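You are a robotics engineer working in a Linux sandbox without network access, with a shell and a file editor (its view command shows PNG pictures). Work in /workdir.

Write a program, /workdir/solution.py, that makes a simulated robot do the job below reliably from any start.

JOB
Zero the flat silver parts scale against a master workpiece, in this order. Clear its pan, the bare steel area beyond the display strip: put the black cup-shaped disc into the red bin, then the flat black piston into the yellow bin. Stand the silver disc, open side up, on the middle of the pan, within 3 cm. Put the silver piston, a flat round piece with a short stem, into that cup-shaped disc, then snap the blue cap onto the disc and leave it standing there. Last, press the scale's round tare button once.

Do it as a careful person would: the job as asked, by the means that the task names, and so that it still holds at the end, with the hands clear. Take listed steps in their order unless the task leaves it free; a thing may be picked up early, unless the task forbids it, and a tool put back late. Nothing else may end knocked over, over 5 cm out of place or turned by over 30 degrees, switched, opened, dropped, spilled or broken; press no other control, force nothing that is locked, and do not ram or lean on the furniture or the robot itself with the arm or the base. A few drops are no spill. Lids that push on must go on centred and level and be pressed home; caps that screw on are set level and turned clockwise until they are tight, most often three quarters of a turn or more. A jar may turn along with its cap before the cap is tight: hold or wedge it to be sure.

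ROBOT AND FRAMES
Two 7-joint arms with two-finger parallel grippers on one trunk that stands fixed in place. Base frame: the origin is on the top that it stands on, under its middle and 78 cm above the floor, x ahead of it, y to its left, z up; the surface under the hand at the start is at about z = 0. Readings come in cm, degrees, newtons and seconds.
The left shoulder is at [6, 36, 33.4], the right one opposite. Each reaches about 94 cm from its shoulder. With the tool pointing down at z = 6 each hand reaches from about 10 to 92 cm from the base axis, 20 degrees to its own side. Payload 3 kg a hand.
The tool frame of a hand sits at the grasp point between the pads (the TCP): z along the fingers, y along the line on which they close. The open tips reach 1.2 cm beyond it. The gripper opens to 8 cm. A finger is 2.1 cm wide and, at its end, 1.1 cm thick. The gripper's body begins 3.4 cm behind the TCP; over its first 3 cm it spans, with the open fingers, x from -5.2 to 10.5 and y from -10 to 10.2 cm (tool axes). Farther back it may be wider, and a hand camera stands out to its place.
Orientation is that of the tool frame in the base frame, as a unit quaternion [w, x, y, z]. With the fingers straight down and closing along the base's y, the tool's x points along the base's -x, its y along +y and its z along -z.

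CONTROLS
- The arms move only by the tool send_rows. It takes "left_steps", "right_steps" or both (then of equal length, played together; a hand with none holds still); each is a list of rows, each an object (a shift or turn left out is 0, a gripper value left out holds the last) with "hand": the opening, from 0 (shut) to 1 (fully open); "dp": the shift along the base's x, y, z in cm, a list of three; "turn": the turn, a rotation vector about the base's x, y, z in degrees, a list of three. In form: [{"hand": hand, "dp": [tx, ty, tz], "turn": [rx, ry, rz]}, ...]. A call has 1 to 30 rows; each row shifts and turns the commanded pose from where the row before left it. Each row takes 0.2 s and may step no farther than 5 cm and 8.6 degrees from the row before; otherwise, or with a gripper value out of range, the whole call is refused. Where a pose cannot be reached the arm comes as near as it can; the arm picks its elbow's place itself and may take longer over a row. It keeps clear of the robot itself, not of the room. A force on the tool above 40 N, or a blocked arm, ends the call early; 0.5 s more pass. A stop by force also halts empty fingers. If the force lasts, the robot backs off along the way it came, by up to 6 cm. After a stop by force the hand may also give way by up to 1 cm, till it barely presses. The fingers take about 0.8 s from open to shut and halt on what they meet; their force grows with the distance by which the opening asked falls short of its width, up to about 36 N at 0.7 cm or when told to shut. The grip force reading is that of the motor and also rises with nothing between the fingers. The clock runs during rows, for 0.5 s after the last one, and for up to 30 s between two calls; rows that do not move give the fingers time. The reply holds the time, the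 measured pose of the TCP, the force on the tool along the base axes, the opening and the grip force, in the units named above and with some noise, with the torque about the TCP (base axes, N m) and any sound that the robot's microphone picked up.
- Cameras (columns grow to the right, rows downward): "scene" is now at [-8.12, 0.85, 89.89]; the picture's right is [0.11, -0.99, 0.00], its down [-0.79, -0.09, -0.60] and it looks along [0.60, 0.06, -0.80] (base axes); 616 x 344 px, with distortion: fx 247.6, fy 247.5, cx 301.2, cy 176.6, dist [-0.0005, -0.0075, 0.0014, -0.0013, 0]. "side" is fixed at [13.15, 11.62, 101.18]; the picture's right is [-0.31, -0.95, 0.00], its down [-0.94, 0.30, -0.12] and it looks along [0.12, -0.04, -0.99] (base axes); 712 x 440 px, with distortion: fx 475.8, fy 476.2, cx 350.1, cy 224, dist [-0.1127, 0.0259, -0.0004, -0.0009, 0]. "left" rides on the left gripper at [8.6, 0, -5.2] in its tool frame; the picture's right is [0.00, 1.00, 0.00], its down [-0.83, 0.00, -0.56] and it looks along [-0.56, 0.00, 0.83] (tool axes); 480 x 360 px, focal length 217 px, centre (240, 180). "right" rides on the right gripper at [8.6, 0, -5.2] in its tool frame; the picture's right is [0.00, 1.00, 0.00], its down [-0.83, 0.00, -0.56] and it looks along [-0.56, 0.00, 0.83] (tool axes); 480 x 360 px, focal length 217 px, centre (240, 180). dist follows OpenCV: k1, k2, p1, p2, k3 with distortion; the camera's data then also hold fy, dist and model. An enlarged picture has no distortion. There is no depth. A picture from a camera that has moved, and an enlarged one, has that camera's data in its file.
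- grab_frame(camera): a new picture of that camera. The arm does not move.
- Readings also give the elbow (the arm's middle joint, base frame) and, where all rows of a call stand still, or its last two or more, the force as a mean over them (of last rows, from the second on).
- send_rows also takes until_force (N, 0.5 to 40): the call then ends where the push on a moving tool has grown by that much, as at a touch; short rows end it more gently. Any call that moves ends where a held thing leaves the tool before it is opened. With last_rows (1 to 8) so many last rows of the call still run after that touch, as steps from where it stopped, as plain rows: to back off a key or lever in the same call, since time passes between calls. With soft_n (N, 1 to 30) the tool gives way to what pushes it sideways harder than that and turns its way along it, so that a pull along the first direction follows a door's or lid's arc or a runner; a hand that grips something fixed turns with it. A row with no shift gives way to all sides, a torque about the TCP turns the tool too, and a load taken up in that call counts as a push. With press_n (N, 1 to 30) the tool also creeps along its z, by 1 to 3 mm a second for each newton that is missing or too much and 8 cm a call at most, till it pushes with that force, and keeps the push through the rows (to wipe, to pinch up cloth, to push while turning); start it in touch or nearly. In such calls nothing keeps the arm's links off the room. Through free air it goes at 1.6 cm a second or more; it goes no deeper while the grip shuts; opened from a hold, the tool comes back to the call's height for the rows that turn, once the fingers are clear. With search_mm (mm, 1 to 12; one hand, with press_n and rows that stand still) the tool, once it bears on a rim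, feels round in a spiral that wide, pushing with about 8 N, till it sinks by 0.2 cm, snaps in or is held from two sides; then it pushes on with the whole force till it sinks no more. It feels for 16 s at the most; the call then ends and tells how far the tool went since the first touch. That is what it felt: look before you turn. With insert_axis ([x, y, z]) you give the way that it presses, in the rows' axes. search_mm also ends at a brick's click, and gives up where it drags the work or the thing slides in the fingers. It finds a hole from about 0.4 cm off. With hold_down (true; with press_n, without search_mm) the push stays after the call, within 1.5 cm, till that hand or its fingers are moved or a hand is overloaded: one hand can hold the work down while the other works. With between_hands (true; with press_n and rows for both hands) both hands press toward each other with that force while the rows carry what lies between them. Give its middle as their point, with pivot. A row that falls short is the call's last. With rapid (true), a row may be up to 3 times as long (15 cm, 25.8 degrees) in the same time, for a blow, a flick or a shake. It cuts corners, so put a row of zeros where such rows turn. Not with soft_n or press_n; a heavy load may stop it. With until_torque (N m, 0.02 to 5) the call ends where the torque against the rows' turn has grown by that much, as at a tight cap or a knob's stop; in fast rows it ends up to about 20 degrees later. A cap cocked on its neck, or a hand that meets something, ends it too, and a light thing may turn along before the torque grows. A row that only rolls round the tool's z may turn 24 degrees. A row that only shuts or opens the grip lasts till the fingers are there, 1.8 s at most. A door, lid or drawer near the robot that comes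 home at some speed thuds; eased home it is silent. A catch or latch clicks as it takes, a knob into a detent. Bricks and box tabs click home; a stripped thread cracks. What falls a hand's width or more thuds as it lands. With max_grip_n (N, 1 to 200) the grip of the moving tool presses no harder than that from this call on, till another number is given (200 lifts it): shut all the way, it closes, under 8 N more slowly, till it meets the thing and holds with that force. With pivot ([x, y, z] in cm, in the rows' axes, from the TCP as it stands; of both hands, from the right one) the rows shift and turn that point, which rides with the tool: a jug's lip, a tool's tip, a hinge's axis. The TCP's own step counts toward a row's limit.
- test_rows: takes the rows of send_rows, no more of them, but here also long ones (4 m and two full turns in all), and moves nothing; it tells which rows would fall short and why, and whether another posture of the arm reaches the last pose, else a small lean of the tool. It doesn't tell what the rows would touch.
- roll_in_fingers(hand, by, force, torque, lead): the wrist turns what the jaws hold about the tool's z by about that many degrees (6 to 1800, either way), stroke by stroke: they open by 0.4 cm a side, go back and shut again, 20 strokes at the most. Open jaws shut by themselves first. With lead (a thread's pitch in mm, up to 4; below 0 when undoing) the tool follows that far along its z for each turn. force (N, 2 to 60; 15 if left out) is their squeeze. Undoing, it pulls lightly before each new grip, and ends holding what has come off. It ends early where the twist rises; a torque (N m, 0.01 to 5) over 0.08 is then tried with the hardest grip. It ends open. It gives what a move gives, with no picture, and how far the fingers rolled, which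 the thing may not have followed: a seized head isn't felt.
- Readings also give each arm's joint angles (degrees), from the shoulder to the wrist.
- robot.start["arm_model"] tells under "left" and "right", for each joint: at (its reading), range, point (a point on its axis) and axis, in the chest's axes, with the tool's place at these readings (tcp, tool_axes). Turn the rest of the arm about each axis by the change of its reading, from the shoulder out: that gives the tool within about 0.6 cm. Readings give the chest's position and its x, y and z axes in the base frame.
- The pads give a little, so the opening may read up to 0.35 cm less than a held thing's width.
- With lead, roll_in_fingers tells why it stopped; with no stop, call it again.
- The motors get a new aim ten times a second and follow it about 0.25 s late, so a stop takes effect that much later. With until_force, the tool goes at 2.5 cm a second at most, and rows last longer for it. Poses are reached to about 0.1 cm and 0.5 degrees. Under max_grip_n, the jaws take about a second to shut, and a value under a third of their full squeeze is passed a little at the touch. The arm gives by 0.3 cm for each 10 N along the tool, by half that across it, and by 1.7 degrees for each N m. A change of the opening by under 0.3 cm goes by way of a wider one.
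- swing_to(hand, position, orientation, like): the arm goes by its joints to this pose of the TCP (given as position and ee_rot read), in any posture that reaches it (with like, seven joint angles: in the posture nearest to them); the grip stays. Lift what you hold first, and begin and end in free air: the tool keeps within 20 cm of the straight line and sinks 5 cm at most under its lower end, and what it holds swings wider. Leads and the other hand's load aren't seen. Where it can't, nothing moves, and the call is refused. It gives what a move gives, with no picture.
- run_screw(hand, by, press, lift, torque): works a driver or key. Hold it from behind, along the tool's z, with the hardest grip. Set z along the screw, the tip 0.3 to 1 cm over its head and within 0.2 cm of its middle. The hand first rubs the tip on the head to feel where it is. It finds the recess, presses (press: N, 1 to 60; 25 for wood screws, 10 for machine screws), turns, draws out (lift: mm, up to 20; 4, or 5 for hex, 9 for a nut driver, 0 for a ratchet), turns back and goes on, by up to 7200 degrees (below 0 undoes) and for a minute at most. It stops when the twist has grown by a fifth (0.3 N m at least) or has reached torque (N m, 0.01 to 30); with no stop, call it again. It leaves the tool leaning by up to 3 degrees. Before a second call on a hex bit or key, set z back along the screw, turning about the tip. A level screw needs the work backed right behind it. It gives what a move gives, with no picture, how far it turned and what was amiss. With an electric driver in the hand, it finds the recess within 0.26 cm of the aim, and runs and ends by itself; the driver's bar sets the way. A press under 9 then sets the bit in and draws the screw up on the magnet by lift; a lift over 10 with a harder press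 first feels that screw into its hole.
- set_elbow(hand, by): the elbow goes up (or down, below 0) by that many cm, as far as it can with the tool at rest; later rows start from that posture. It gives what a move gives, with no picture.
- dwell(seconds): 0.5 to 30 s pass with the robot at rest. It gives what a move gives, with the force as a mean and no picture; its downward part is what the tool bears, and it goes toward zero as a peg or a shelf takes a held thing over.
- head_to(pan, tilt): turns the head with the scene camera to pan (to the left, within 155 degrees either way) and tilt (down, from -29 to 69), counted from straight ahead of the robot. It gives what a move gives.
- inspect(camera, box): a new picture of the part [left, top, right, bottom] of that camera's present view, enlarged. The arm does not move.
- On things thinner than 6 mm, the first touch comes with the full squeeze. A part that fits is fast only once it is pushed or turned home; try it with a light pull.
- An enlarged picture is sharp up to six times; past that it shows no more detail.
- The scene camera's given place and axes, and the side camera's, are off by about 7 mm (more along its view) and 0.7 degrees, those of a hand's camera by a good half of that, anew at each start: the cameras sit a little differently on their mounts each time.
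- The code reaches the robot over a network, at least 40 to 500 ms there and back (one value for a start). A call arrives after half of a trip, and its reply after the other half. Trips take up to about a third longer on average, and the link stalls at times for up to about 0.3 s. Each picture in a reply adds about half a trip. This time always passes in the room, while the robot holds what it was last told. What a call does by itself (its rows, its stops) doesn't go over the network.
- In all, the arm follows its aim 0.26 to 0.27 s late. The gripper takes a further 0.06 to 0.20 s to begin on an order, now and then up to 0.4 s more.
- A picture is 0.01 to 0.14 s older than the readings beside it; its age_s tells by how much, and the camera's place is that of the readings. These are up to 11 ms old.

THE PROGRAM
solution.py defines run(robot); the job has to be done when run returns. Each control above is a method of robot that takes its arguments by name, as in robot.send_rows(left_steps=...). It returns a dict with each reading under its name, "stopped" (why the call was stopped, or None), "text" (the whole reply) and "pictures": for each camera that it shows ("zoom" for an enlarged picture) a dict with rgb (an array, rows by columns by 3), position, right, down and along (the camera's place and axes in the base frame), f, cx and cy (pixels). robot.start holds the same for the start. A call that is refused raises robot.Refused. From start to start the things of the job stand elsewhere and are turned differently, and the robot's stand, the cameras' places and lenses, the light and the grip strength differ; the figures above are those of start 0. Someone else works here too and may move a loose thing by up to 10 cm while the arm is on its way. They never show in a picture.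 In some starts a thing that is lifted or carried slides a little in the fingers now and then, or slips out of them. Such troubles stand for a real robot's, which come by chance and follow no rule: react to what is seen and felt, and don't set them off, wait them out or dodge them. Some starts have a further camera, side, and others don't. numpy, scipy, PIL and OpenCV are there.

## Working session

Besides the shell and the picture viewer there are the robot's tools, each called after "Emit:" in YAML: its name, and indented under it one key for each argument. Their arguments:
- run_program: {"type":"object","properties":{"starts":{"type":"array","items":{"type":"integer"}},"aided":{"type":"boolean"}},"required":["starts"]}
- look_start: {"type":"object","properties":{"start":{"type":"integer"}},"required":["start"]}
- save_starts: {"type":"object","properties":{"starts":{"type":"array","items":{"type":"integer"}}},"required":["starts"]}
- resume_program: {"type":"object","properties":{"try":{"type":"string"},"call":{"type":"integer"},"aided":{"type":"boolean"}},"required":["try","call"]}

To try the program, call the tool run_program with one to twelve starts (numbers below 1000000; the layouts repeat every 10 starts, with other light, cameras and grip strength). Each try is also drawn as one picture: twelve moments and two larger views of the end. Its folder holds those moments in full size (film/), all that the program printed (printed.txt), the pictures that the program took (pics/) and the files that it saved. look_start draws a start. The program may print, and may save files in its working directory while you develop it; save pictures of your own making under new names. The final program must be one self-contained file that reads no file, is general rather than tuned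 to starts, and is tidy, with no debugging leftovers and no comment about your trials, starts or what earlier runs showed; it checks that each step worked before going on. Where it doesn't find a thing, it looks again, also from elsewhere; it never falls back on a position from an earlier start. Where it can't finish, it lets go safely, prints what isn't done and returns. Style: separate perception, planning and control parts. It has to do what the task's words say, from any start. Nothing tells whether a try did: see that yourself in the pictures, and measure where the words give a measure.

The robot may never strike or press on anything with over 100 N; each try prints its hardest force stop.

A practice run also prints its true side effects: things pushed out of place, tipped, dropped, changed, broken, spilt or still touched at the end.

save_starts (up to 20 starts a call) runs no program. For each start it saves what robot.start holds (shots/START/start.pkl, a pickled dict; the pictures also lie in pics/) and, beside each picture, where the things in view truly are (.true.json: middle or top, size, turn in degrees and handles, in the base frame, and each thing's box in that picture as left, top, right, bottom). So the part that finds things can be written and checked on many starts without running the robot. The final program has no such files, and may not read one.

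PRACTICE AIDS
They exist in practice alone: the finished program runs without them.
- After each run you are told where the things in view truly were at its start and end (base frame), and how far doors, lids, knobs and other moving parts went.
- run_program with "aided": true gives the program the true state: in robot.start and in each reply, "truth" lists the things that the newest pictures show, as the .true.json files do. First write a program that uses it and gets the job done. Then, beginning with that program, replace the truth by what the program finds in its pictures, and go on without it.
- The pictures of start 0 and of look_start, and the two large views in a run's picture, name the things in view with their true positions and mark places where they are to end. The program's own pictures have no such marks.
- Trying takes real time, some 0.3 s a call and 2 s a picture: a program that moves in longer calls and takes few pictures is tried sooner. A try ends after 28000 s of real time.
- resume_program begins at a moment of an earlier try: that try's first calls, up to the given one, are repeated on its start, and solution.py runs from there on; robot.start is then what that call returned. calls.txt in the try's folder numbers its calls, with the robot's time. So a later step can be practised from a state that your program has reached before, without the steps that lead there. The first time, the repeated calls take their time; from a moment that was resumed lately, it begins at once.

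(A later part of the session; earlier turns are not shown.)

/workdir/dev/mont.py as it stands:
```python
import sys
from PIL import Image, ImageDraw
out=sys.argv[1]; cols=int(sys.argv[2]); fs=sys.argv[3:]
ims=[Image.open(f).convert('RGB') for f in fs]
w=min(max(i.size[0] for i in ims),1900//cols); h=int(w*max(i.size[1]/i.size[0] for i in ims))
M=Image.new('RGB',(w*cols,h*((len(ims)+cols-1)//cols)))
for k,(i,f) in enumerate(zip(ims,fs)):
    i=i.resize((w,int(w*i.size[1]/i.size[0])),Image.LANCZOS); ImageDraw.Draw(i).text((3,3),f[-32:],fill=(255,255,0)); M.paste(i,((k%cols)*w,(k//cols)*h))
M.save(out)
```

```bash
cd /workdir && sed -n 1560,2000p solution.py
```

```text
            raise Setback("the looks for checking the camera do not agree")
        arm.mount = mount

    # ---- handling ----

    def take(self, name, spots, tilt=0):
        """Grasp a part in a way that suits the spots where it is to go. One that has to stand is first set upright."""
        world = self.world
        for _ in range(ATTEMPTS):
            if name not in world.parts:
                self.search([name], near=self.arm.point)
            if name in world.tipped:
                self.pick_up_tipped(name)
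                if SHAPES[name].colour == "black":
                    return
                self.put_aside(tilt=0)
                self.examine(name, world.parts[name])
                continue
            expected, grasp = world.parts[name], plan_grasp(world, name, spots(), tilt, self.side_costs())
            if grasp is None:
                self.search([name], near=expected)
                raise Setback(f"there is no room to grasp the {name}")
            self.use(grasp.side)
            if self.arm.mount is None:
                self.calibrate()
            self.arm.grip(grasp.opening)
            if not self.reach(grasp.pose.backed(HOVER), onward=grasp.pose) or self.watch_fixtures():
                continue
            foot = self.sight(name, expected)
            if foot is None:
                self.search([name], near=expected)
                if flat_distance(world.parts[name], expected) < 1 and name not in world.tipped:
                    world.unreached.append((grasp.side, grasp.pose))
                    self.examine(name, expected)
                continue
            world.parts[name], grasp = foot, grasp.shifted(foot - expected)
            if grasp.is_free(world, foot):
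                self.pick_up(name, grasp)
                return
        raise Setback(f"could not get at the {name}")

    def pick_up(self, name, grasp):
        """From above a standing part: go down, take a last look, and shut the fingers on it.
        If it cannot be seen from down there, the last look is taken from above."""
        arm, shape, expected = self.arm, SHAPES[name], self.world.parts[name]
        self.approach(grasp, shape.height + FINGER_TIP + 0.6 - shape.grip_height, step=0.5)
        foot = self.sight(name, expected, slack=0.5)
        if foot is None:
            arm.move(grasp.pose.backed(HOVER))
            foot = self.sight(name, expected, slack=0.5)
        if foot is None:
            raise Setback(f"the {name} was no longer under the fingers")
        self.close_on(grasp.shifted(foot - expected))
        arm.load = replace(grasp.load, foot=(foot - arm.point) @ arm.axes * [1, 0, 1], axis=UP @ arm.axes)
        self.world.forget(name)

    def pick_up_tipped(self, name):
        """Take a tipped part across its waist."""
        grasp = plan_pickup(self.world, name, self.side_costs())
        self.world.forget(name)
        if grasp is None:
            raise Setback(f"there is no room to pick up the tipped {name}")
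        self.use(grasp.side)
        self.arm.grip(grasp.opening)
        self.travel(grasp.pose.backed(HOVER), onward=grasp.pose)
        self.close_on(grasp)
        self.arm.load = grasp.load

    def approach(self, grasp, short, step):
        """Go in along the tool to `short` before the grasp, minding what the hand meets."""
        goal = grasp.pose.backed(short)
        if self.arm.ease([goal], 4, step) and self.arm.point[2] > goal.point[2] + 0.2:
            self.world.unreached.append((grasp.side, goal))
            self.back_off(grasp, f"the hand met something on its way to the {grasp.load.name}")

    def close_on(self, grasp):
        """Go in to the grasp, shut the fingers, and check that they hold something of the right width."""
        self.approach(grasp, 0, step=0.25)
        too_low = grasp.pose.point[2] - self.arm.point[2]
        if too_low > 0.06:
            self.arm.send([{"dp": [0, 0, too_low]}, {}])
        self.arm.grip(0)
        if abs(self.arm.opening - grasp.load.width + 0.1) > 0.35:
            self.arm.grip(grasp.opening)
            self.back_off(grasp, f"the fingers did not get hold of the {grasp.load.name}")

    def back_off(self, grasp, reason):
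        self.arm.move(grasp.pose.backed(HOVER))
        raise Setback(reason)

    def measure_load(self, also=np.zeros((0, 3))):
        """See how the part sits in the fingers, in a picture that also holds these points; gives the picture."""
        arm, name = self.arm, self.arm.load.name
        shape, (foot, axis) = SHAPES[name], arm.held()
        picture = arm.close_up(np.vstack([shape.hull(foot, 0.5), shape.hull(foot - MOST_SLIDE * axis), also])).picture
        view = arm.view(picture, with_load=False)
        seen = fit_round(view, shape, foot, axis, slack=1.4, depth=1.2, tilts=[arm.axes[:, 1]])
        if seen.score < shape.least_score - 0.07:
            raise Setback(f"cannot see how the {name} sits in the fingers")
        arm.load = replace(arm.load, foot=(seen.foot - arm.point) @ arm.axes, axis=seen.axis @ arm.axes)
        return picture

    def carry(self, spots, above=MOST_SLIDE + 0.3, tilt=0):
        """Bring the load to a height over the best of the spots; gives the pose in which it would rest there."""
        arm = self.arm
        for _ in range(ATTEMPTS):
            _, pose = plan_release(arm.side, self.world, arm.load, spots, arm.pose.yaw, tilt)
            if pose is None:
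                break
            if self.reach(pose.shifted(above * UP), min(arm.point[2], pose.point[2]) + 0.7, pose):
                return pose
        raise Setback(f"there is no room to put the {arm.load.name} down")

    def let_go(self):
        arm = self.arm
        arm.load = None
        arm.grip(arm.opening + 1.0)
        arm.move(arm.pose.backed(3))

    def set_down(self, pose):
        """Lower the load until it rests on something, a little below the pose at most, and let go."""
        arm = self.arm
        if not arm.feel(pose.point + 0.8 * UP - arm.point, 3, step=0.3):
            arm.feel(-1.1 * UP, 3)
        name, foot = arm.load.name, arm.held()[0]
        if arm.point[2] > pose.point[2] + MOST_SLIDE + 0.2:
            self.world.taken.append(foot)
            arm.move(arm.pose.shifted(1.5 * UP))
            raise Setback(f"the {name} met something on its way down")
        self.world.parts[name] = np.r_[foot[:2], self.world.floor(foot)]
        self.let_go()

    def put_aside(self, tilt=20):
        """Stand whatever is held on the nearest free place."""
        if self.arm.load:
            self.set_down(self.carry(free_spots(self.world, self.arm.held()[0]), tilt=tilt))

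    def insert(self, name):
        """Take a part to the silver disc, lead it into the bore, and let go."""
        world, disc, depth = self.world, SHAPES["silver disc"], ENTRIES[name].depth

        def spots():
            return [(0.0, world.parts["silver disc"] + disc.height * UP)]

        self.take(name, spots)
        arm = self.arm
        for _ in range(ATTEMPTS):
            pose, cup = self.carry(spots()), world.parts["silver disc"]
            picture = self.measure_load(also=cup + tube_points(3.0, 2, 2.5))
            seen = fit_round(arm.view(picture), disc, cup, slack=1.3)
            if seen.score < disc.least_score - 0.1:
                world.taken.append(world.forget("silver disc"))
                raise Setback("the silver disc is no longer in its place")
            world.parts["silver disc"], mouth = seen.foot, seen.foot + disc.height * UP
            way = plan_entry(arm.side, world, arm.load, mouth, pose.yaw)
            arm.move(way[0])
            blocked = arm.ease(way, 3.5, step=0.14)
            foot = arm.held()[0]
            fingers_allow = arm.load.foot @ -arm.load.axis - FINGER_TIP + 0.05
            if self.heard("snap") or mouth[2] - foot[2] > (0.55 if blocked else 0.3) * min(depth, fingers_allow):
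                world.parts["silver disc"] = np.r_[foot[:2], cup[2]]
                return self.let_go()
            arm.move(arm.pose.shifted(1.2 * UP))
        raise Setback(f"the {name} does not go into the silver disc")

    def rest_fingers_over(self, point, opening=0):
        """Bring the fingers over a point that they are to press; gives the pose in which they would touch it."""
        side, pose = plan_press(self.world, point, opening, self.side_costs())
        if pose is None:
            raise Setback("there is no room to press")
        self.use(side)
        self.arm.grip(4)
        self.travel(pose.backed(HOVER), onward=pose)
        return pose

    # ---- the steps of the job ----

    def look_round(self):
        """Raise both hands, park the left one, and find everything."""
        for side in ("right", "left"):
            self.arm = self.arms[side]
            self.arm.move(self.arm.pose.raised_to(32))
        self.use("right")
        self.search(["blue cap", "black disc", "black piston", "silver disc", "silver piston"])

    def is_in_bin(self, name, colour):
        """Look for the part in the bin and, if it is not seen there, wherever it is."""
        world, lost_at = self.world, self.arm.point
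        self.look_from_above(world.bins[colour].middle, distance=15)
        self.watch_fixtures()
        place, foot = world.bins[colour], world.forget(name)
        if foot is not None:
            foot = self.sight(name, foot, slack=2.0)
        if foot is None:
            foot = black_thing_in_bin(self.arm.close_up(place.middle + tube_points(9, 0, BIN_TOP)), place)
        if foot is None:
            self.search([name], near=lost_at)
        else:
            world.parts[name] = foot
        return world.bins[colour].covers(world.parts[name], BIN_HALF, -0.5)

    def put_in_bin(self, name, colour):
        """Set a black part down in its bin, and look that it is there."""
        world = self.world

        def spots():
            return bin_spots(world.bins[colour])

        may_be_in = name not in world.parts or world.bins[colour].covers(world.parts[name], BIN_HALF)
        if may_be_in and self.is_in_bin(name, colour):
            return
        self.take(name, spots, tilt=20)
        for _ in range(ATTEMPTS):
            planned = world.bins[colour].middle
            pose = self.carry(spots(), BIN_TOP + MOST_SLIDE + 0.3, tilt=20)
            if not self.watch_fixtures() and flat_distance(planned, world.bins[colour].middle) < 1.0:
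                self.set_down(pose)
                if self.is_in_bin(name, colour):
                    return
                break
        raise Setback(f"the {name} is not in the {colour} bin")

    def is_on_pan(self, name, within):
        """Look whether the part stands on the middle of the pan."""
        self.locate(name, near=self.world.pan_middle())
        self.watch_fixtures()
        off = flat_distance(self.world.parts[name], self.world.pan_middle())
        return off < within and name not in self.world.tipped

    def stand_on_pan(self, name):
        """Stand the part on the middle of the pan, and look that it is there."""
        world = self.world

        def spots():
            return [(0.0, world.pan_middle())]

        self.take(name, spots)
        for _ in range(ATTEMPTS):
            pose = self.carry(spots())
            self.measure_load()
            if not self.watch_fixtures() and abs(self.arm.load.upright_pitch - pose.pitch) < 6:
                self.set_down(self.arm.load.pose_for(world.pan_middle(), pose.yaw, pose.pitch))
                if self.is_on_pan(name, 1.5):
                    return
                break
        raise Setback(f"the {name} is not on the middle of the pan")

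    def keep_on_pan(self, name):
        if not self.is_on_pan(name, MOST_OFF_MIDDLE[name]):
            self.stand_on_pan(name)

    def look_on_disc(self, name, most_sunk):
        """Note the part's place if it lies on the silver disc's rim."""
        rim = self.world.parts["silver disc"] + SHAPES["silver disc"].height * UP
        view = self.arm.close_up(SHAPES[name].hull(rim, 1.5))
        seen = fit_round(view, SHAPES[name], rim - 0.2 * UP, slack=1.8, depth=0.5, tilts=np.eye(3)[:2])
        if seen.score > 0.56 and seen.foot[2] > rim[2] - most_sunk:
            self.world.parts[name] = seen.foot
            return seen
        return None

    def sees_piston_in(self, cup):
        """Whether a picture from here shows the piston down on the floor of the disc at this place."""
        seen = fit_round(self.arm.close_up(SHAPES["silver disc"].hull(cup, 0.2)), SEATED_PISTON, cup, slack=0.15)
        return seen.score > SEATED_PISTON.least_score

    def press_into_bore(self):
        """Press one finger into the silver disc; gives how far over the disc's foot its tip came to rest."""
        cup, disc = self.world.parts["silver disc"], SHAPES["silver disc"]
        pose = self.rest_fingers_over(cup + disc.height * UP, opening=4)
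        arm = self.arm
        arm.move(pose.backed(2.2))
        arm.ease([pose.backed(-1.1)], 3)
        if arm.point[2] < pose.point[2] + 1.0:
            arm.ease([pose.backed(-1.1)], 30)
        height = disc.height + arm.point[2] - pose.point[2]
        arm.move(pose.backed(3))
        return height

    def piston_is_seated(self):
        """Look whether the piston lies on the disc's floor. Where that is not seen, feel for its stem,
        which also presses down a piston that has jammed in the bore at a slant."""
        for _ in range(ATTEMPTS):
            self.keep_on_pan("silver disc")
            cup = self.world.parts["silver disc"]
            if self.sees_piston_in(cup) or any(self.sees_piston_in(cup) for _ in self.go_round(cup + 3 * UP)):
                return True
            if self.look_on_disc("silver piston", 0.25):
                return False
            proud = self.press_into_bore() - SEATED_PISTON.face[1]
            if proud < 0.12:
                return proud > -0.2
        return False

    def put_piston_in(self):
        """Put the silver piston into the disc, unless it has already fallen in, and check it."""
        if {"silver piston", "silver disc"} <= set(self.world.parts) or not self.piston_is_seated():
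            self.insert("silver piston")
            if not self.piston_is_seated():
                raise Setback("the silver piston does not lie in the disc")

    def cap_lies_flat(self):
        """Look whether the cap lies level and centred on the disc, with its plug in the bore."""
        world = self.world
        if "silver disc" in world.parts:
            self.look_from_above(world.parts["silver disc"] + 3 * UP)
            seen = self.look_on_disc("blue cap", 0.8)
            if seen:
                sunk = seen.foot[2] - world.parts["silver disc"][2] < CAP_SEAT + 0.25
                if sunk and seen.tilt < 3.5:
                    world.parts["silver disc"] = np.r_[seen.foot[:2], world.parts["silver disc"][2]]
                return sunk and seen.tilt < 3.5
        if not self.heard("snap"):
            self.keep_on_pan("silver disc")
        return False

    def lay_cap_on(self):
        """Lay the cap on the disc, unless it already lies there, and check it."""
        name, world = "blue cap", self.world
        untouched = {name, "silver disc"} <= set(world.parts) and world.parts[name][2] < CAP_SEAT
        if untouched or not self.cap_lies_flat():
            self.insert(name)
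            if not self.cap_lies_flat():
                raise Setback("the blue cap does not lie flat on the disc")

    def press_cap(self):
        """Press the cap with the shut fingers till it is heard to snap."""
        pose = self.rest_fingers_over(self.world.parts["silver disc"] + SHAPES["capped disc"].height * UP)
        arm = self.arm
        arm.grip(0)
        arm.move(pose.shifted(0.6 * UP))
        for force in (16, 24, 32):
            if not arm.feel(-2.0 * UP, force) or self.heard("snap"):
                break
        arm.move(pose.backed(3))
        arm.grip(5)
        if not self.heard("snap"):
            raise Setback("the blue cap has not snapped on")

    def snap_cap_on(self):
        """Snap the cap onto the disc, and look that the two stand on the middle of the pan."""
        if not self.heard("snap"):
            self.lay_cap_on()
            self.press_cap()
        self.world.join_parts()
        self.keep_on_pan("capped disc")

    def click_tare(self):
        """Press the tare button in one light stroke, and listen for its click. A further stroke is firmer."""
        world, name = self.world, "tare button"
        button = world.scale.point(TARE_BUTTON, SCALE_TOP)
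        pose = self.rest_fingers_over(button + SHAPES[name].height * UP)
        if self.arm.mount is None:
            self.calibrate()
            self.travel(pose.backed(HOVER))
        arm, foot = self.arm, self.sight(name, button)
        if foot is None:
            world.scale = None
            self.search()
            self.keep_on_pan("capped disc")
            raise Setback("the tare button is not where it was seen")
        pose = pose.shifted(foot - button)
        arm.grip(0)
        arm.move(pose.shifted(1.2 * UP))
        arm.move(pose.shifted(0.6 * UP))
        arm.sounds.clear()
        force = 1.8 + 0.7 * self.tare_strokes
        self.tare_strokes += 1
        arm.send([{"dp": [0, 0, -0.05]}] * 26 + [{"dp": [0, 0, 0.3]}] * 2, until_force=force, last_rows=2)
        self.tare_clicked = any("click" in line for line in arm.sounds)
        arm.move(pose.backed(3))
        arm.grip(6)

    def scale_reads_zero(self):
        """Read the display from above and, since glare may hide the zero there, from two more sides."""
        def display():
            return self.world.scale.point(DISPLAY, SCALE_TOP)

        def sees_zero():
            return display_reads_zero(self.arm.close_up(display() + tube_points(4, 0, 0)), self.world.scale)

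        self.look_from_above(display(), distance=12)
        self.watch_fixtures()
        return sees_zero() or any(sees_zero() for _ in self.go_round(display()))

    def tare(self):
        """Press the tare button, but not again once a stroke has worked; then look at the pan and the display."""
        if not (self.tare_clicked or self.tare_strokes and self.scale_reads_zero()):
            self.click_tare()
        self.keep_on_pan("capped disc")
        if not self.scale_reads_zero():
            raise Setback("the scale does not read zero")

    # ---- the whole job ----

    def attempt(self, step):
        """Do a step, trying again after a setback or any other fault; tells whether it was done."""
        for _ in range(ATTEMPTS):
            try:
                if step != self.look_round and self.world.missing():
                    self.search()
                self.put_aside()
                step()
                return True
            except Exception as fault:
                print(f"{type(fault).__name__}: {fault}.")
        return False

    def lower_and_let_go(self):
        if self.arm.load:
            self.arm.feel(-self.arm.held()[0][2] * UP, 3, step=0.3)
            self.let_go()

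    def withdraw(self):
        """Let go of whatever is still held and take the hand clear."""
        for action in (self.put_aside, self.lower_and_let_go, self.park):
            try:
                action()
            except Exception as fault:
                print(f"While withdrawing: {fault}.")

    def run(self):
        """Do the steps in their order, as far as they succeed, and tell what is left."""
        steps = (("look round", self.look_round),
                 ("put the black disc into the red bin", lambda: self.put_in_bin("black disc", "red")),
                 ("put the black piston into the yellow bin", lambda: self.put_in_bin("black piston", "yellow")),
                 ("stand the silver disc on the pan", lambda: self.stand_on_pan("silver disc")),
                 ("put the silver piston into the disc", self.put_piston_in),
                 ("snap the blue cap on", self.snap_cap_on),
                 ("press the tare button", self.tare))
        undone = [text for text, _ in itertools.dropwhile(lambda step: self.attempt(step[1]), steps)]
        self.withdraw()
        print(f"Not done: {'; '.join(undone)}." if undone else "Done.")


def run(robot):
    Job(robot).run()
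```

```bash
cd /workdir && files=""; for d in runs/082_start*; do files="$files $(ls $d/pics/*_zoom.png | tail -2 | tr '\n' ' ')"; done; python dev/mont.py dev/m.png 6 $files; for d in runs/081_start* runs/082_start*; do echo "$d: $(cat $d/printed.txt | tr '\n' '|')"; done; grep -n "" runs/082_start301239/calls.txt | tail -75 | cut -c1-200
```

```text
runs/081_start766976: Done.|
runs/081_start900106: Setback: the black disc slipped out of the fingers.|Setback: the black piston slipped out of the fingers.|Setback: the silver disc was no longer under the fingers.|Done.|
runs/081_start901236: Setback: the black disc was not where it had been seen.|Done.|
runs/081_start911217: Done.|
runs/081_start922328: Setback: the silver disc slipped out of the fingers.|Done.|
runs/081_start933439: Done.|
runs/081_start944540: Setback: the black disc was not where it had been seen.|Done.|
runs/081_start955651: Done.|
runs/081_start966762: Done.|
runs/081_start977873: Done.|
runs/081_start988984: Done.|
runs/081_start990095: Done.|
runs/082_start301239: Setback: the blue cap does not lie flat on the disc.|Done.|
runs/082_start312340: Done.|
runs/082_start323451: Done.|
runs/082_start334562: Setback: the black piston slipped out of the fingers.|Done.|
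runs/082_start345673: Done.|
runs/082_start356784: Done.|
runs/082_start367895: Done.|
runs/082_start378906: Setback: the black piston was no longer under the fingers.|Done.|
runs/082_start389017: Setback: the black piston slipped out of the fingers.|Setback: the silver disc slipped out of the fingers.|Done.|
runs/082_start390128: Setback: the black piston was no longer under the fingers.|Done.|
runs/082_start413576: Setback: the black piston was no longer under the fingers.|Done.|
runs/082_start424688: Done.|
162:162 269.0 s send_rows
163:163 269.1 s inspect
164:164 270.8 s send_rows
165:165 273.1 s send_rows
166:166 273.2 s test_rows
167:167 275.2 s send_rows
168:168 275.2 s inspect
169:169 277.3 s send_rows
170:170 282.7 s send_rows
171:171 284.0 s send_rows
172:172 285.6 s send_rows
173:173 285.7 s test_rows
174:174 288.3 s send_rows
175:175 288.3 s inspect
176:176 290.4 s send_rows
177:177 290.6 s test_rows
178:178 292.7 s send_rows
179:179 294.9 s send_rows
180:180 297.1 s send_rows
181:181 299.7 s send_rows
182:182 301.3 s send_rows
183:183 302.7 s send_rows
184:184 302.8 s test_rows
185:185 305.3 s send_rows
186:186 305.4 s inspect
187:187 305.6 s grab_frame
188:188 306.0 s test_rows
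189:189 312.5 s send_rows
190:190 314.5 s send_rows
191:191 316.7 s send_rows
192:192 316.7 s test_rows
193:193 323.5 s send_rows
194:194 328.2 s send_rows
195:195 329.4 s send_rows
196:196 329.7 s test_rows
197:197 333.9 s send_rows
198:198 333.9 s inspect
199:199 334.2 s test_rows
200:200 339.0 s send_rows
201:201 339.1 s inspect
202:202 339.6 s test_rows
203:203 342.2 s send_rows
204:204 342.2 s inspect
205:205 342.8 s test_rows
206:206 347.8 s send_rows
207:207 347.9 s inspect
208:208 348.3 s test_rows
209:209 353.3 s send_rows
210:210 353.4 s inspect
211:211 353.9 s test_rows
212:212 356.5 s send_rows
213:213 356.5 s inspect
214:214 357.0 s test_rows
215:215 362.0 s send_rows
216:216 362.1 s inspect
217:217 362.6 s test_rows
218:218 366.0 s send_rows
219:219 366.1 s inspect
220:220 368.8 s send_rows
221:221 370.8 s send_rows
222:222 372.0 s send_rows
223:223 377.2 s send_rows
224:224 378.8 s send_rows
225:225 380.4 s send_rows
226:226 380.4 s test_rows
227:227 384.2 s send_rows
228:228 384.3 s inspect
229:229 384.5 s grab_frame
230:230 384.9 s test_rows
231:231 388.1 s send_rows
232:232 388.1 s grab_frame
233:233 388.4 s inspect
234:234 388.5 s test_rows
235:235 395.1 s send_rows
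236:236 398.6 s send_rows
```

View /workdir/dev/m.png

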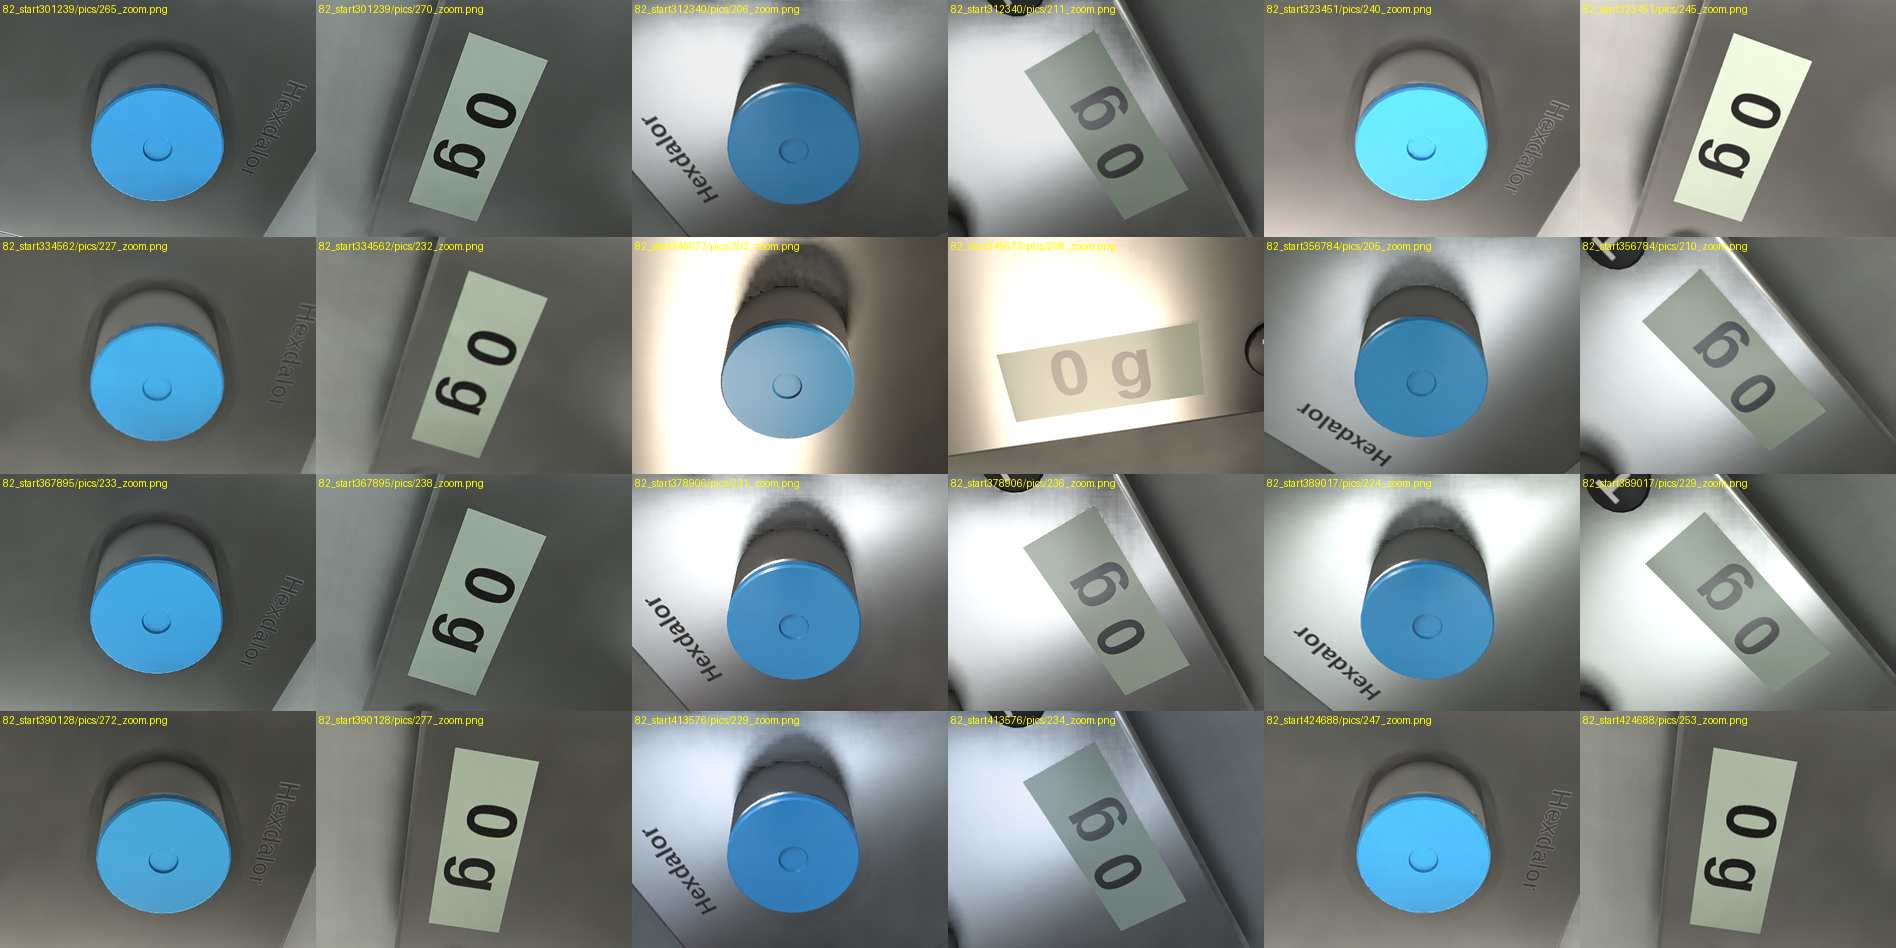

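```bash
cd /workdir && for s in 378906 390128 413576; do d=runs/082_start$s; echo $d; ls $d/pics | grep png | sed -n '40,110p' | tr '\n' ' '; echo; done; head -110 runs/082_start378906/calls.txt | tail -70 | tr '\n' ';'
```

```text
runs/082_start378906
104_zoom.png 105_zoom.png 110_right.png 111_zoom.png 113_zoom.png 121_right.png 129_right.png 130_zoom.png 136_right.png 137_zoom.png 139_zoom.png 146_zoom.png 147_right.png 155_zoom.png 156_right.png 161_right.png 162_zoom.png 164_zoom.png 170_zoom.png 179_zoom.png 180_right.png 181_zoom.png 185_right.png 187_zoom.png 189_zoom.png 196_zoom.png 204_zoom.png 216_zoom.png 217_right.png 221_zoom.png 231_zoom.png 232_right.png 235_right.png 236_zoom.png 
runs/082_start390128
127_zoom.png 129_zoom.png 134_left.png 135_zoom.png 138_left.png 139_zoom.png 140_zoom.png 141_zoom.png 142_zoom.png 143_zoom.png 148_left.png 149_zoom.png 152_zoom.png 160_left.png 168_left.png 169_zoom.png 175_left.png 176_zoom.png 178_zoom.png 183_zoom.png 185_left.png 192_zoom.png 193_left.png 198_left.png 199_zoom.png 201_zoom.png 206_zoom.png 213_zoom.png 222_zoom.png 223_left.png 224_zoom.png 228_left.png 229_zoom.png 232_zoom.png 237_zoom.png 245_zoom.png 257_zoom.png 258_left.png 262_zoom.png 272_zoom.png 273_left.png 276_left.png 277_zoom.png 
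runs/082_start413576
102_zoom.png 107_right.png 108_zoom.png 110_zoom.png 118_right.png 126_right.png 127_zoom.png 134_right.png 135_zoom.png 137_zoom.png 143_zoom.png 144_right.png 152_zoom.png 153_right.png 157_right.png 158_zoom.png 161_zoom.png 167_zoom.png 177_zoom.png 178_right.png 179_zoom.png 183_right.png 184_zoom.png 186_zoom.png 193_zoom.png 201_zoom.png 213_zoom.png 214_right.png 219_zoom.png 229_zoom.png 230_right.png 233_right.png 234_zoom.png 
41 64.2 s inspect;42 66.4 s send_rows;43 66.5 s test_rows;44 71.3 s send_rows;45 71.4 s grab_frame;46 71.8 s inspect;47 74.8 s send_rows;48 74.9 s inspect;49 77.3 s send_rows;50 79.2 s send_rows;51 79.9 s test_rows;52 86.5 s send_rows;53 87.5 s send_rows;54 87.6 s grab_frame;55 88.4 s test_rows;56 90.4 s send_rows;57 90.5 s grab_frame;58 95.6 s send_rows;59 98.6 s send_rows;60 99.8 s send_rows;61 101.4 s send_rows;62 101.5 s test_rows;63 105.0 s send_rows;64 105.0 s grab_frame;65 105.4 s inspect;66 107.7 s send_rows;67 107.8 s test_rows;68 114.0 s send_rows;69 114.1 s grab_frame;70 114.4 s inspect;71 117.7 s send_rows;72 117.8 s inspect;73 120.0 s send_rows;74 120.1 s inspect;75 121.5 s send_rows;76 121.6 s test_rows;77 123.4 s send_rows;78 123.5 s grab_frame;79 123.8 s inspect;80 124.1 s test_rows;81 127.8 s send_rows;82 127.8 s grab_frame;83 128.0 s inspect;84 128.1 s inspect;85 128.3 s inspect;86 128.4 s inspect;87 129.7 s inspect;88 131.2 s send_rows;89 131.3 s test_rows;90 135.3 s send_rows;91 135.4 s grab_frame;92 135.8 s inspect;93 139.1 s send_rows;94 139.2 s inspect;95 141.3 s send_rows;96 143.1 s send_rows;97 143.5 s test_rows;98 150.1 s send_rows;99 153.9 s send_rows;100 154.0 s grab_frame;101 159.2 s send_rows;102 161.5 s send_rows;103 162.8 s send_rows;104 164.4 s send_rows;105 164.5 s test_rows;106 167.7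 s send_rows;107 167.8 s grab_frame;108 168.2 s inspect;109 169.8 s send_rows;110 169.9 s test_rows;
```

```bash
cd /workdir && for d in runs/082_start378906 runs/082_start390128 runs/082_start413576 runs/081_start900106 runs/082_start301239; do echo $d; ls $d/pics | grep png | sort -n | tr '\n' ' '; echo; done
```

```text
runs/082_start378906
000_left.png 000_right.png 000_scene.png 000_side.png 008_right.png 009_zoom.png 010_zoom.png 011_zoom.png 012_zoom.png 013_zoom.png 015_zoom.png 016_zoom.png 017_zoom.png 018_zoom.png 022_right.png 027_zoom.png 031_zoom.png 035_zoom.png 039_zoom.png 043_zoom.png 046_zoom.png 050_zoom.png 055_right.png 056_zoom.png 058_zoom.png 066_right.png 069_right.png 078_right.png 079_zoom.png 085_right.png 086_zoom.png 088_zoom.png 090_zoom.png 095_right.png 096_zoom.png 100_right.png 101_zoom.png 102_zoom.png 103_zoom.png 104_zoom.png 105_zoom.png 110_right.png 111_zoom.png 113_zoom.png 121_right.png 129_right.png 130_zoom.png 136_right.png 137_zoom.png 139_zoom.png 146_zoom.png 147_right.png 155_zoom.png 156_right.png 161_right.png 162_zoom.png 164_zoom.png 170_zoom.png 179_zoom.png 180_right.png 181_zoom.png 185_right.png 187_zoom.png 189_zoom.png 196_zoom.png 204_zoom.png 216_zoom.png 217_right.png 221_zoom.png 231_zoom.png 232_right.png 235_right.png 236_zoom.png 
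runs/082_start390128
000_left.png 000_right.png 000_scene.png 000_side.png 008_right.png 009_zoom.png 011_zoom.png 012_zoom.png 013_zoom.png 014_zoom.png 015_zoom.png 016_zoom.png 017_zoom.png 018_zoom.png 022_right.png 026_right.png 030_right.png 036_zoom.png 041_zoom.png 044_zoom.png 050_zoom.png 054_zoom.png 057_zoom.png 062_zoom.png 067_right.png 068_zoom.png 070_zoom.png 078_right.png 087_right.png 088_zoom.png 098_zoom.png 102_zoom.png 105_zoom.png 109_zoom.png 112_zoom.png 116_zoom.png 119_zoom.png 124_left.png 125_zoom.png 127_zoom.png 129_zoom.png 134_left.png 135_zoom.png 138_left.png 139_zoom.png 140_zoom.png 141_zoom.png 142_zoom.png 143_zoom.png 148_left.png 149_zoom.png 152_zoom.png 160_left.png 168_left.png 169_zoom.png 175_left.png 176_zoom.png 178_zoom.png 183_zoom.png 185_left.png 192_zoom.png 193_left.png 198_left.png 199_zoom.png 201_zoom.png 206_zoom.png 213_zoom.png 222_zoom.png 223_left.png 224_zoom.png 228_left.png 229_zoom.png 232_zoom.png 237_zoom.png 245_zoom.png 257_zoom.png 258_left.png 262_zoom.png 272_zoom.png 273_left.png 276_left.png 277_zoom.png 
runs/082_start413576
000_left.png 000_right.png 000_scene.png 000_side.png 008_right.png 009_zoom.png 010_zoom.png 011_zoom.png 012_zoom.png 013_zoom.png 015_zoom.png 016_zoom.png 017_zoom.png 018_zoom.png 022_right.png 028_zoom.png 032_zoom.png 035_zoom.png 039_zoom.png 043_zoom.png 046_zoom.png 050_zoom.png 055_right.png 056_zoom.png 058_zoom.png 066_right.png 075_right.png 076_zoom.png 082_right.png 083_zoom.png 085_zoom.png 088_zoom.png 092_right.png 093_zoom.png 097_right.png 098_zoom.png 099_zoom.png 100_zoom.png 101_zoom.png 102_zoom.png 107_right.png 108_zoom.png 110_zoom.png 118_right.png 126_right.png 127_zoom.png 134_right.png 135_zoom.png 137_zoom.png 143_zoom.png 144_right.png 152_zoom.png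 153_right.png 157_right.png 158_zoom.png 161_zoom.png 167_zoom.png 177_zoom.png 178_right.png 179_zoom.png 183_right.png 184_zoom.png 186_zoom.png 193_zoom.png 201_zoom.png 213_zoom.png 214_right.png 219_zoom.png 229_zoom.png 230_right.png 233_right.png 234_zoom.png 
runs/081_start900106
000_left.png 000_right.png 000_scene.png 000_side.png 008_right.png 009_zoom.png 010_zoom.png 011_zoom.png 012_zoom.png 013_zoom.png 015_zoom.png 016_zoom.png 017_zoom.png 018_zoom.png 022_right.png 027_zoom.png 032_zoom.png 035_zoom.png 039_zoom.png 043_zoom.png 046_zoom.png 050_zoom.png 055_right.png 056_zoom.png 058_zoom.png 066_right.png 073_right.png 074_zoom.png 079_right.png 080_zoom.png 082_zoom.png 090_right.png 095_right.png 096_zoom.png 102_right.png 103_zoom.png 105_zoom.png 108_zoom.png 112_right.png 113_zoom.png 122_right.png 123_zoom.png 124_zoom.png 125_zoom.png 126_zoom.png 127_zoom.png 132_right.png 133_zoom.png 135_zoom.png 141_zoom.png 142_right.png 150_zoom.png 151_right.png 155_right.png 156_zoom.png 158_zoom.png 165_zoom.png 174_zoom.png 175_right.png 176_zoom.png 181_right.png 182_zoom.png 184_zoom.png 191_zoom.png 198_zoom.png 211_zoom.png 212_right.png 216_zoom.png 226_zoom.png 227_right.png 230_right.png 231_zoom.png 
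runs/082_start301239
000_left.png 000_right.png 000_scene.png 000_side.png 008_right.png 009_zoom.png 010_zoom.png 011_zoom.png 013_zoom.png 014_zoom.png 015_zoom.png 016_zoom.png 017_zoom.png 018_zoom.png 022_right.png 025_right.png 029_right.png 035_zoom.png 039_zoom.png 042_zoom.png 046_zoom.png 050_zoom.png 053_zoom.png 057_zoom.png 062_right.png 063_zoom.png 065_zoom.png 073_right.png 082_right.png 083_zoom.png 089_right.png 090_zoom.png 092_zoom.png 101_right.png 110_right.png 111_zoom.png 117_right.png 118_zoom.png 120_zoom.png 126_zoom.png 127_right.png 135_zoom.png 136_right.png 141_right.png 142_zoom.png 144_zoom.png 150_zoom.png 159_zoom.png 160_right.png 161_zoom.png 166_right.png 167_zoom.png 169_zoom.png 175_zoom.png 182_zoom.png 186_zoom.png 190_right.png 191_zoom.png 193_zoom.png 199_zoom.png 207_zoom.png 219_zoom.png 220_right.png 232_zoom.png 235_zoom.png 239_zoom.png 242_zoom.png 245_zoom.png 248_zoom.png 252_zoom.png 255_zoom.png 265_zoom.png 266_left.png 269_left.png 270_zoom.png 
```

```bash
cd /workdir && a=runs/082_start378906/pics; b=runs/082_start390128/pics; c=runs/082_start413576/pics; d=runs/081_start900106/pics; e=runs/082_start301239/pics; python dev/mont.py dev/m.png 6 $a/085_right.png $a/086_zoom.png $a/088_zoom.png $a/090_zoom.png $a/100_right.png $a/111_zoom.png $b/124_left.png $b/125_zoom.png $b/127_zoom.png $b/129_zoom.png $b/138_left.png $b/149_zoom.png $c/082_right.png $c/083_zoom.png $c/085_zoom.png $c/088_zoom.png $c/097_right.png $c/108_zoom.png $d/102_right.png $d/103_zoom.png $d/105_zoom.png $d/108_zoom.png $d/122_right.png $d/133_zoom.png $e/169_zoom.png $e/175_zoom.png $e/182_zoom.png $e/186_zoom.png $e/199_zoom.png $e/207_zoom.png
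```

```text
(no output)
```

View /workdir/dev/m.png

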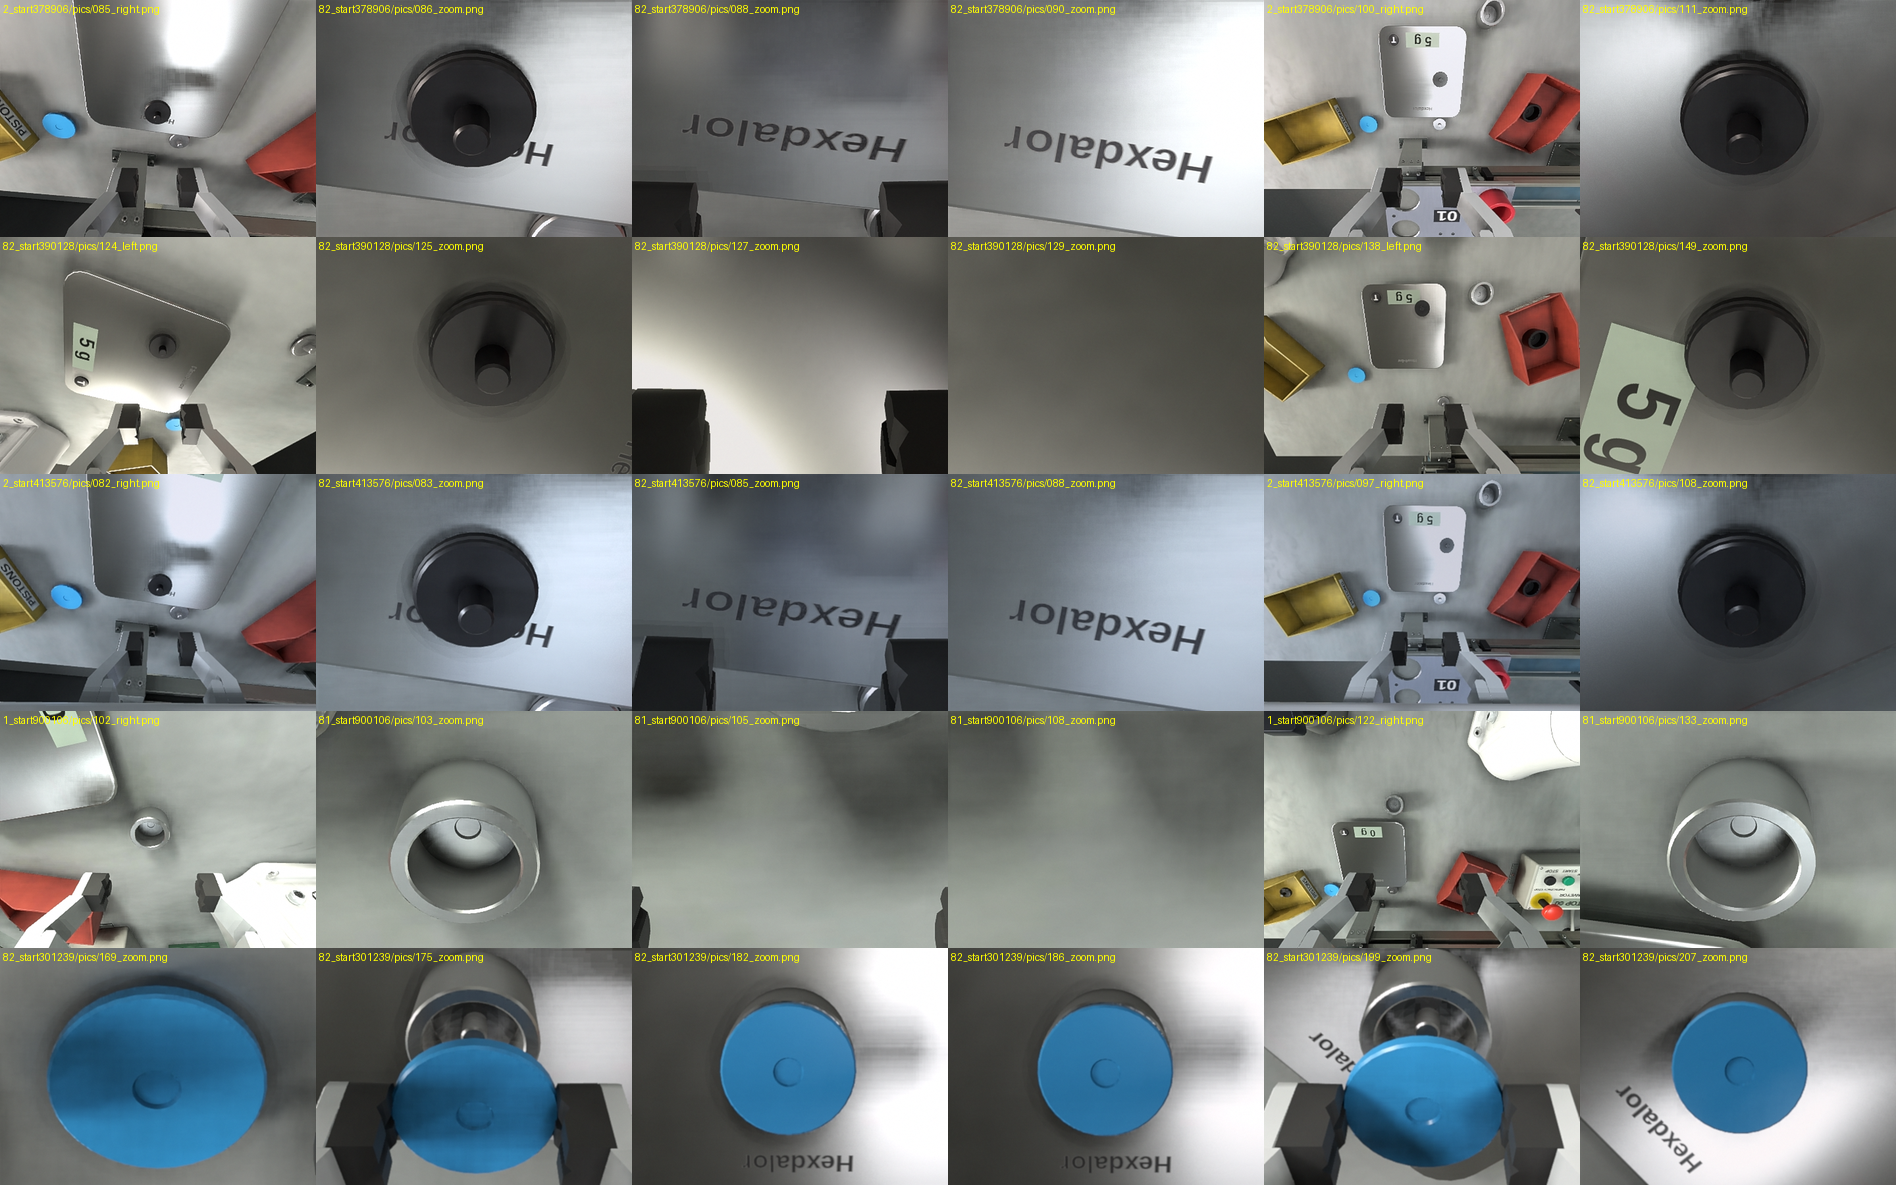

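```bash
cd /workdir && cmp solution.py dev/final_081.py && echo "same as the tested build" && grep -nE "open\(|pickle|truth|LOG|np\.load|imread|imwrite" solution.py; python -m py_compile solution.py && echo compiles
```

```text
same as the tested build
compiles
```

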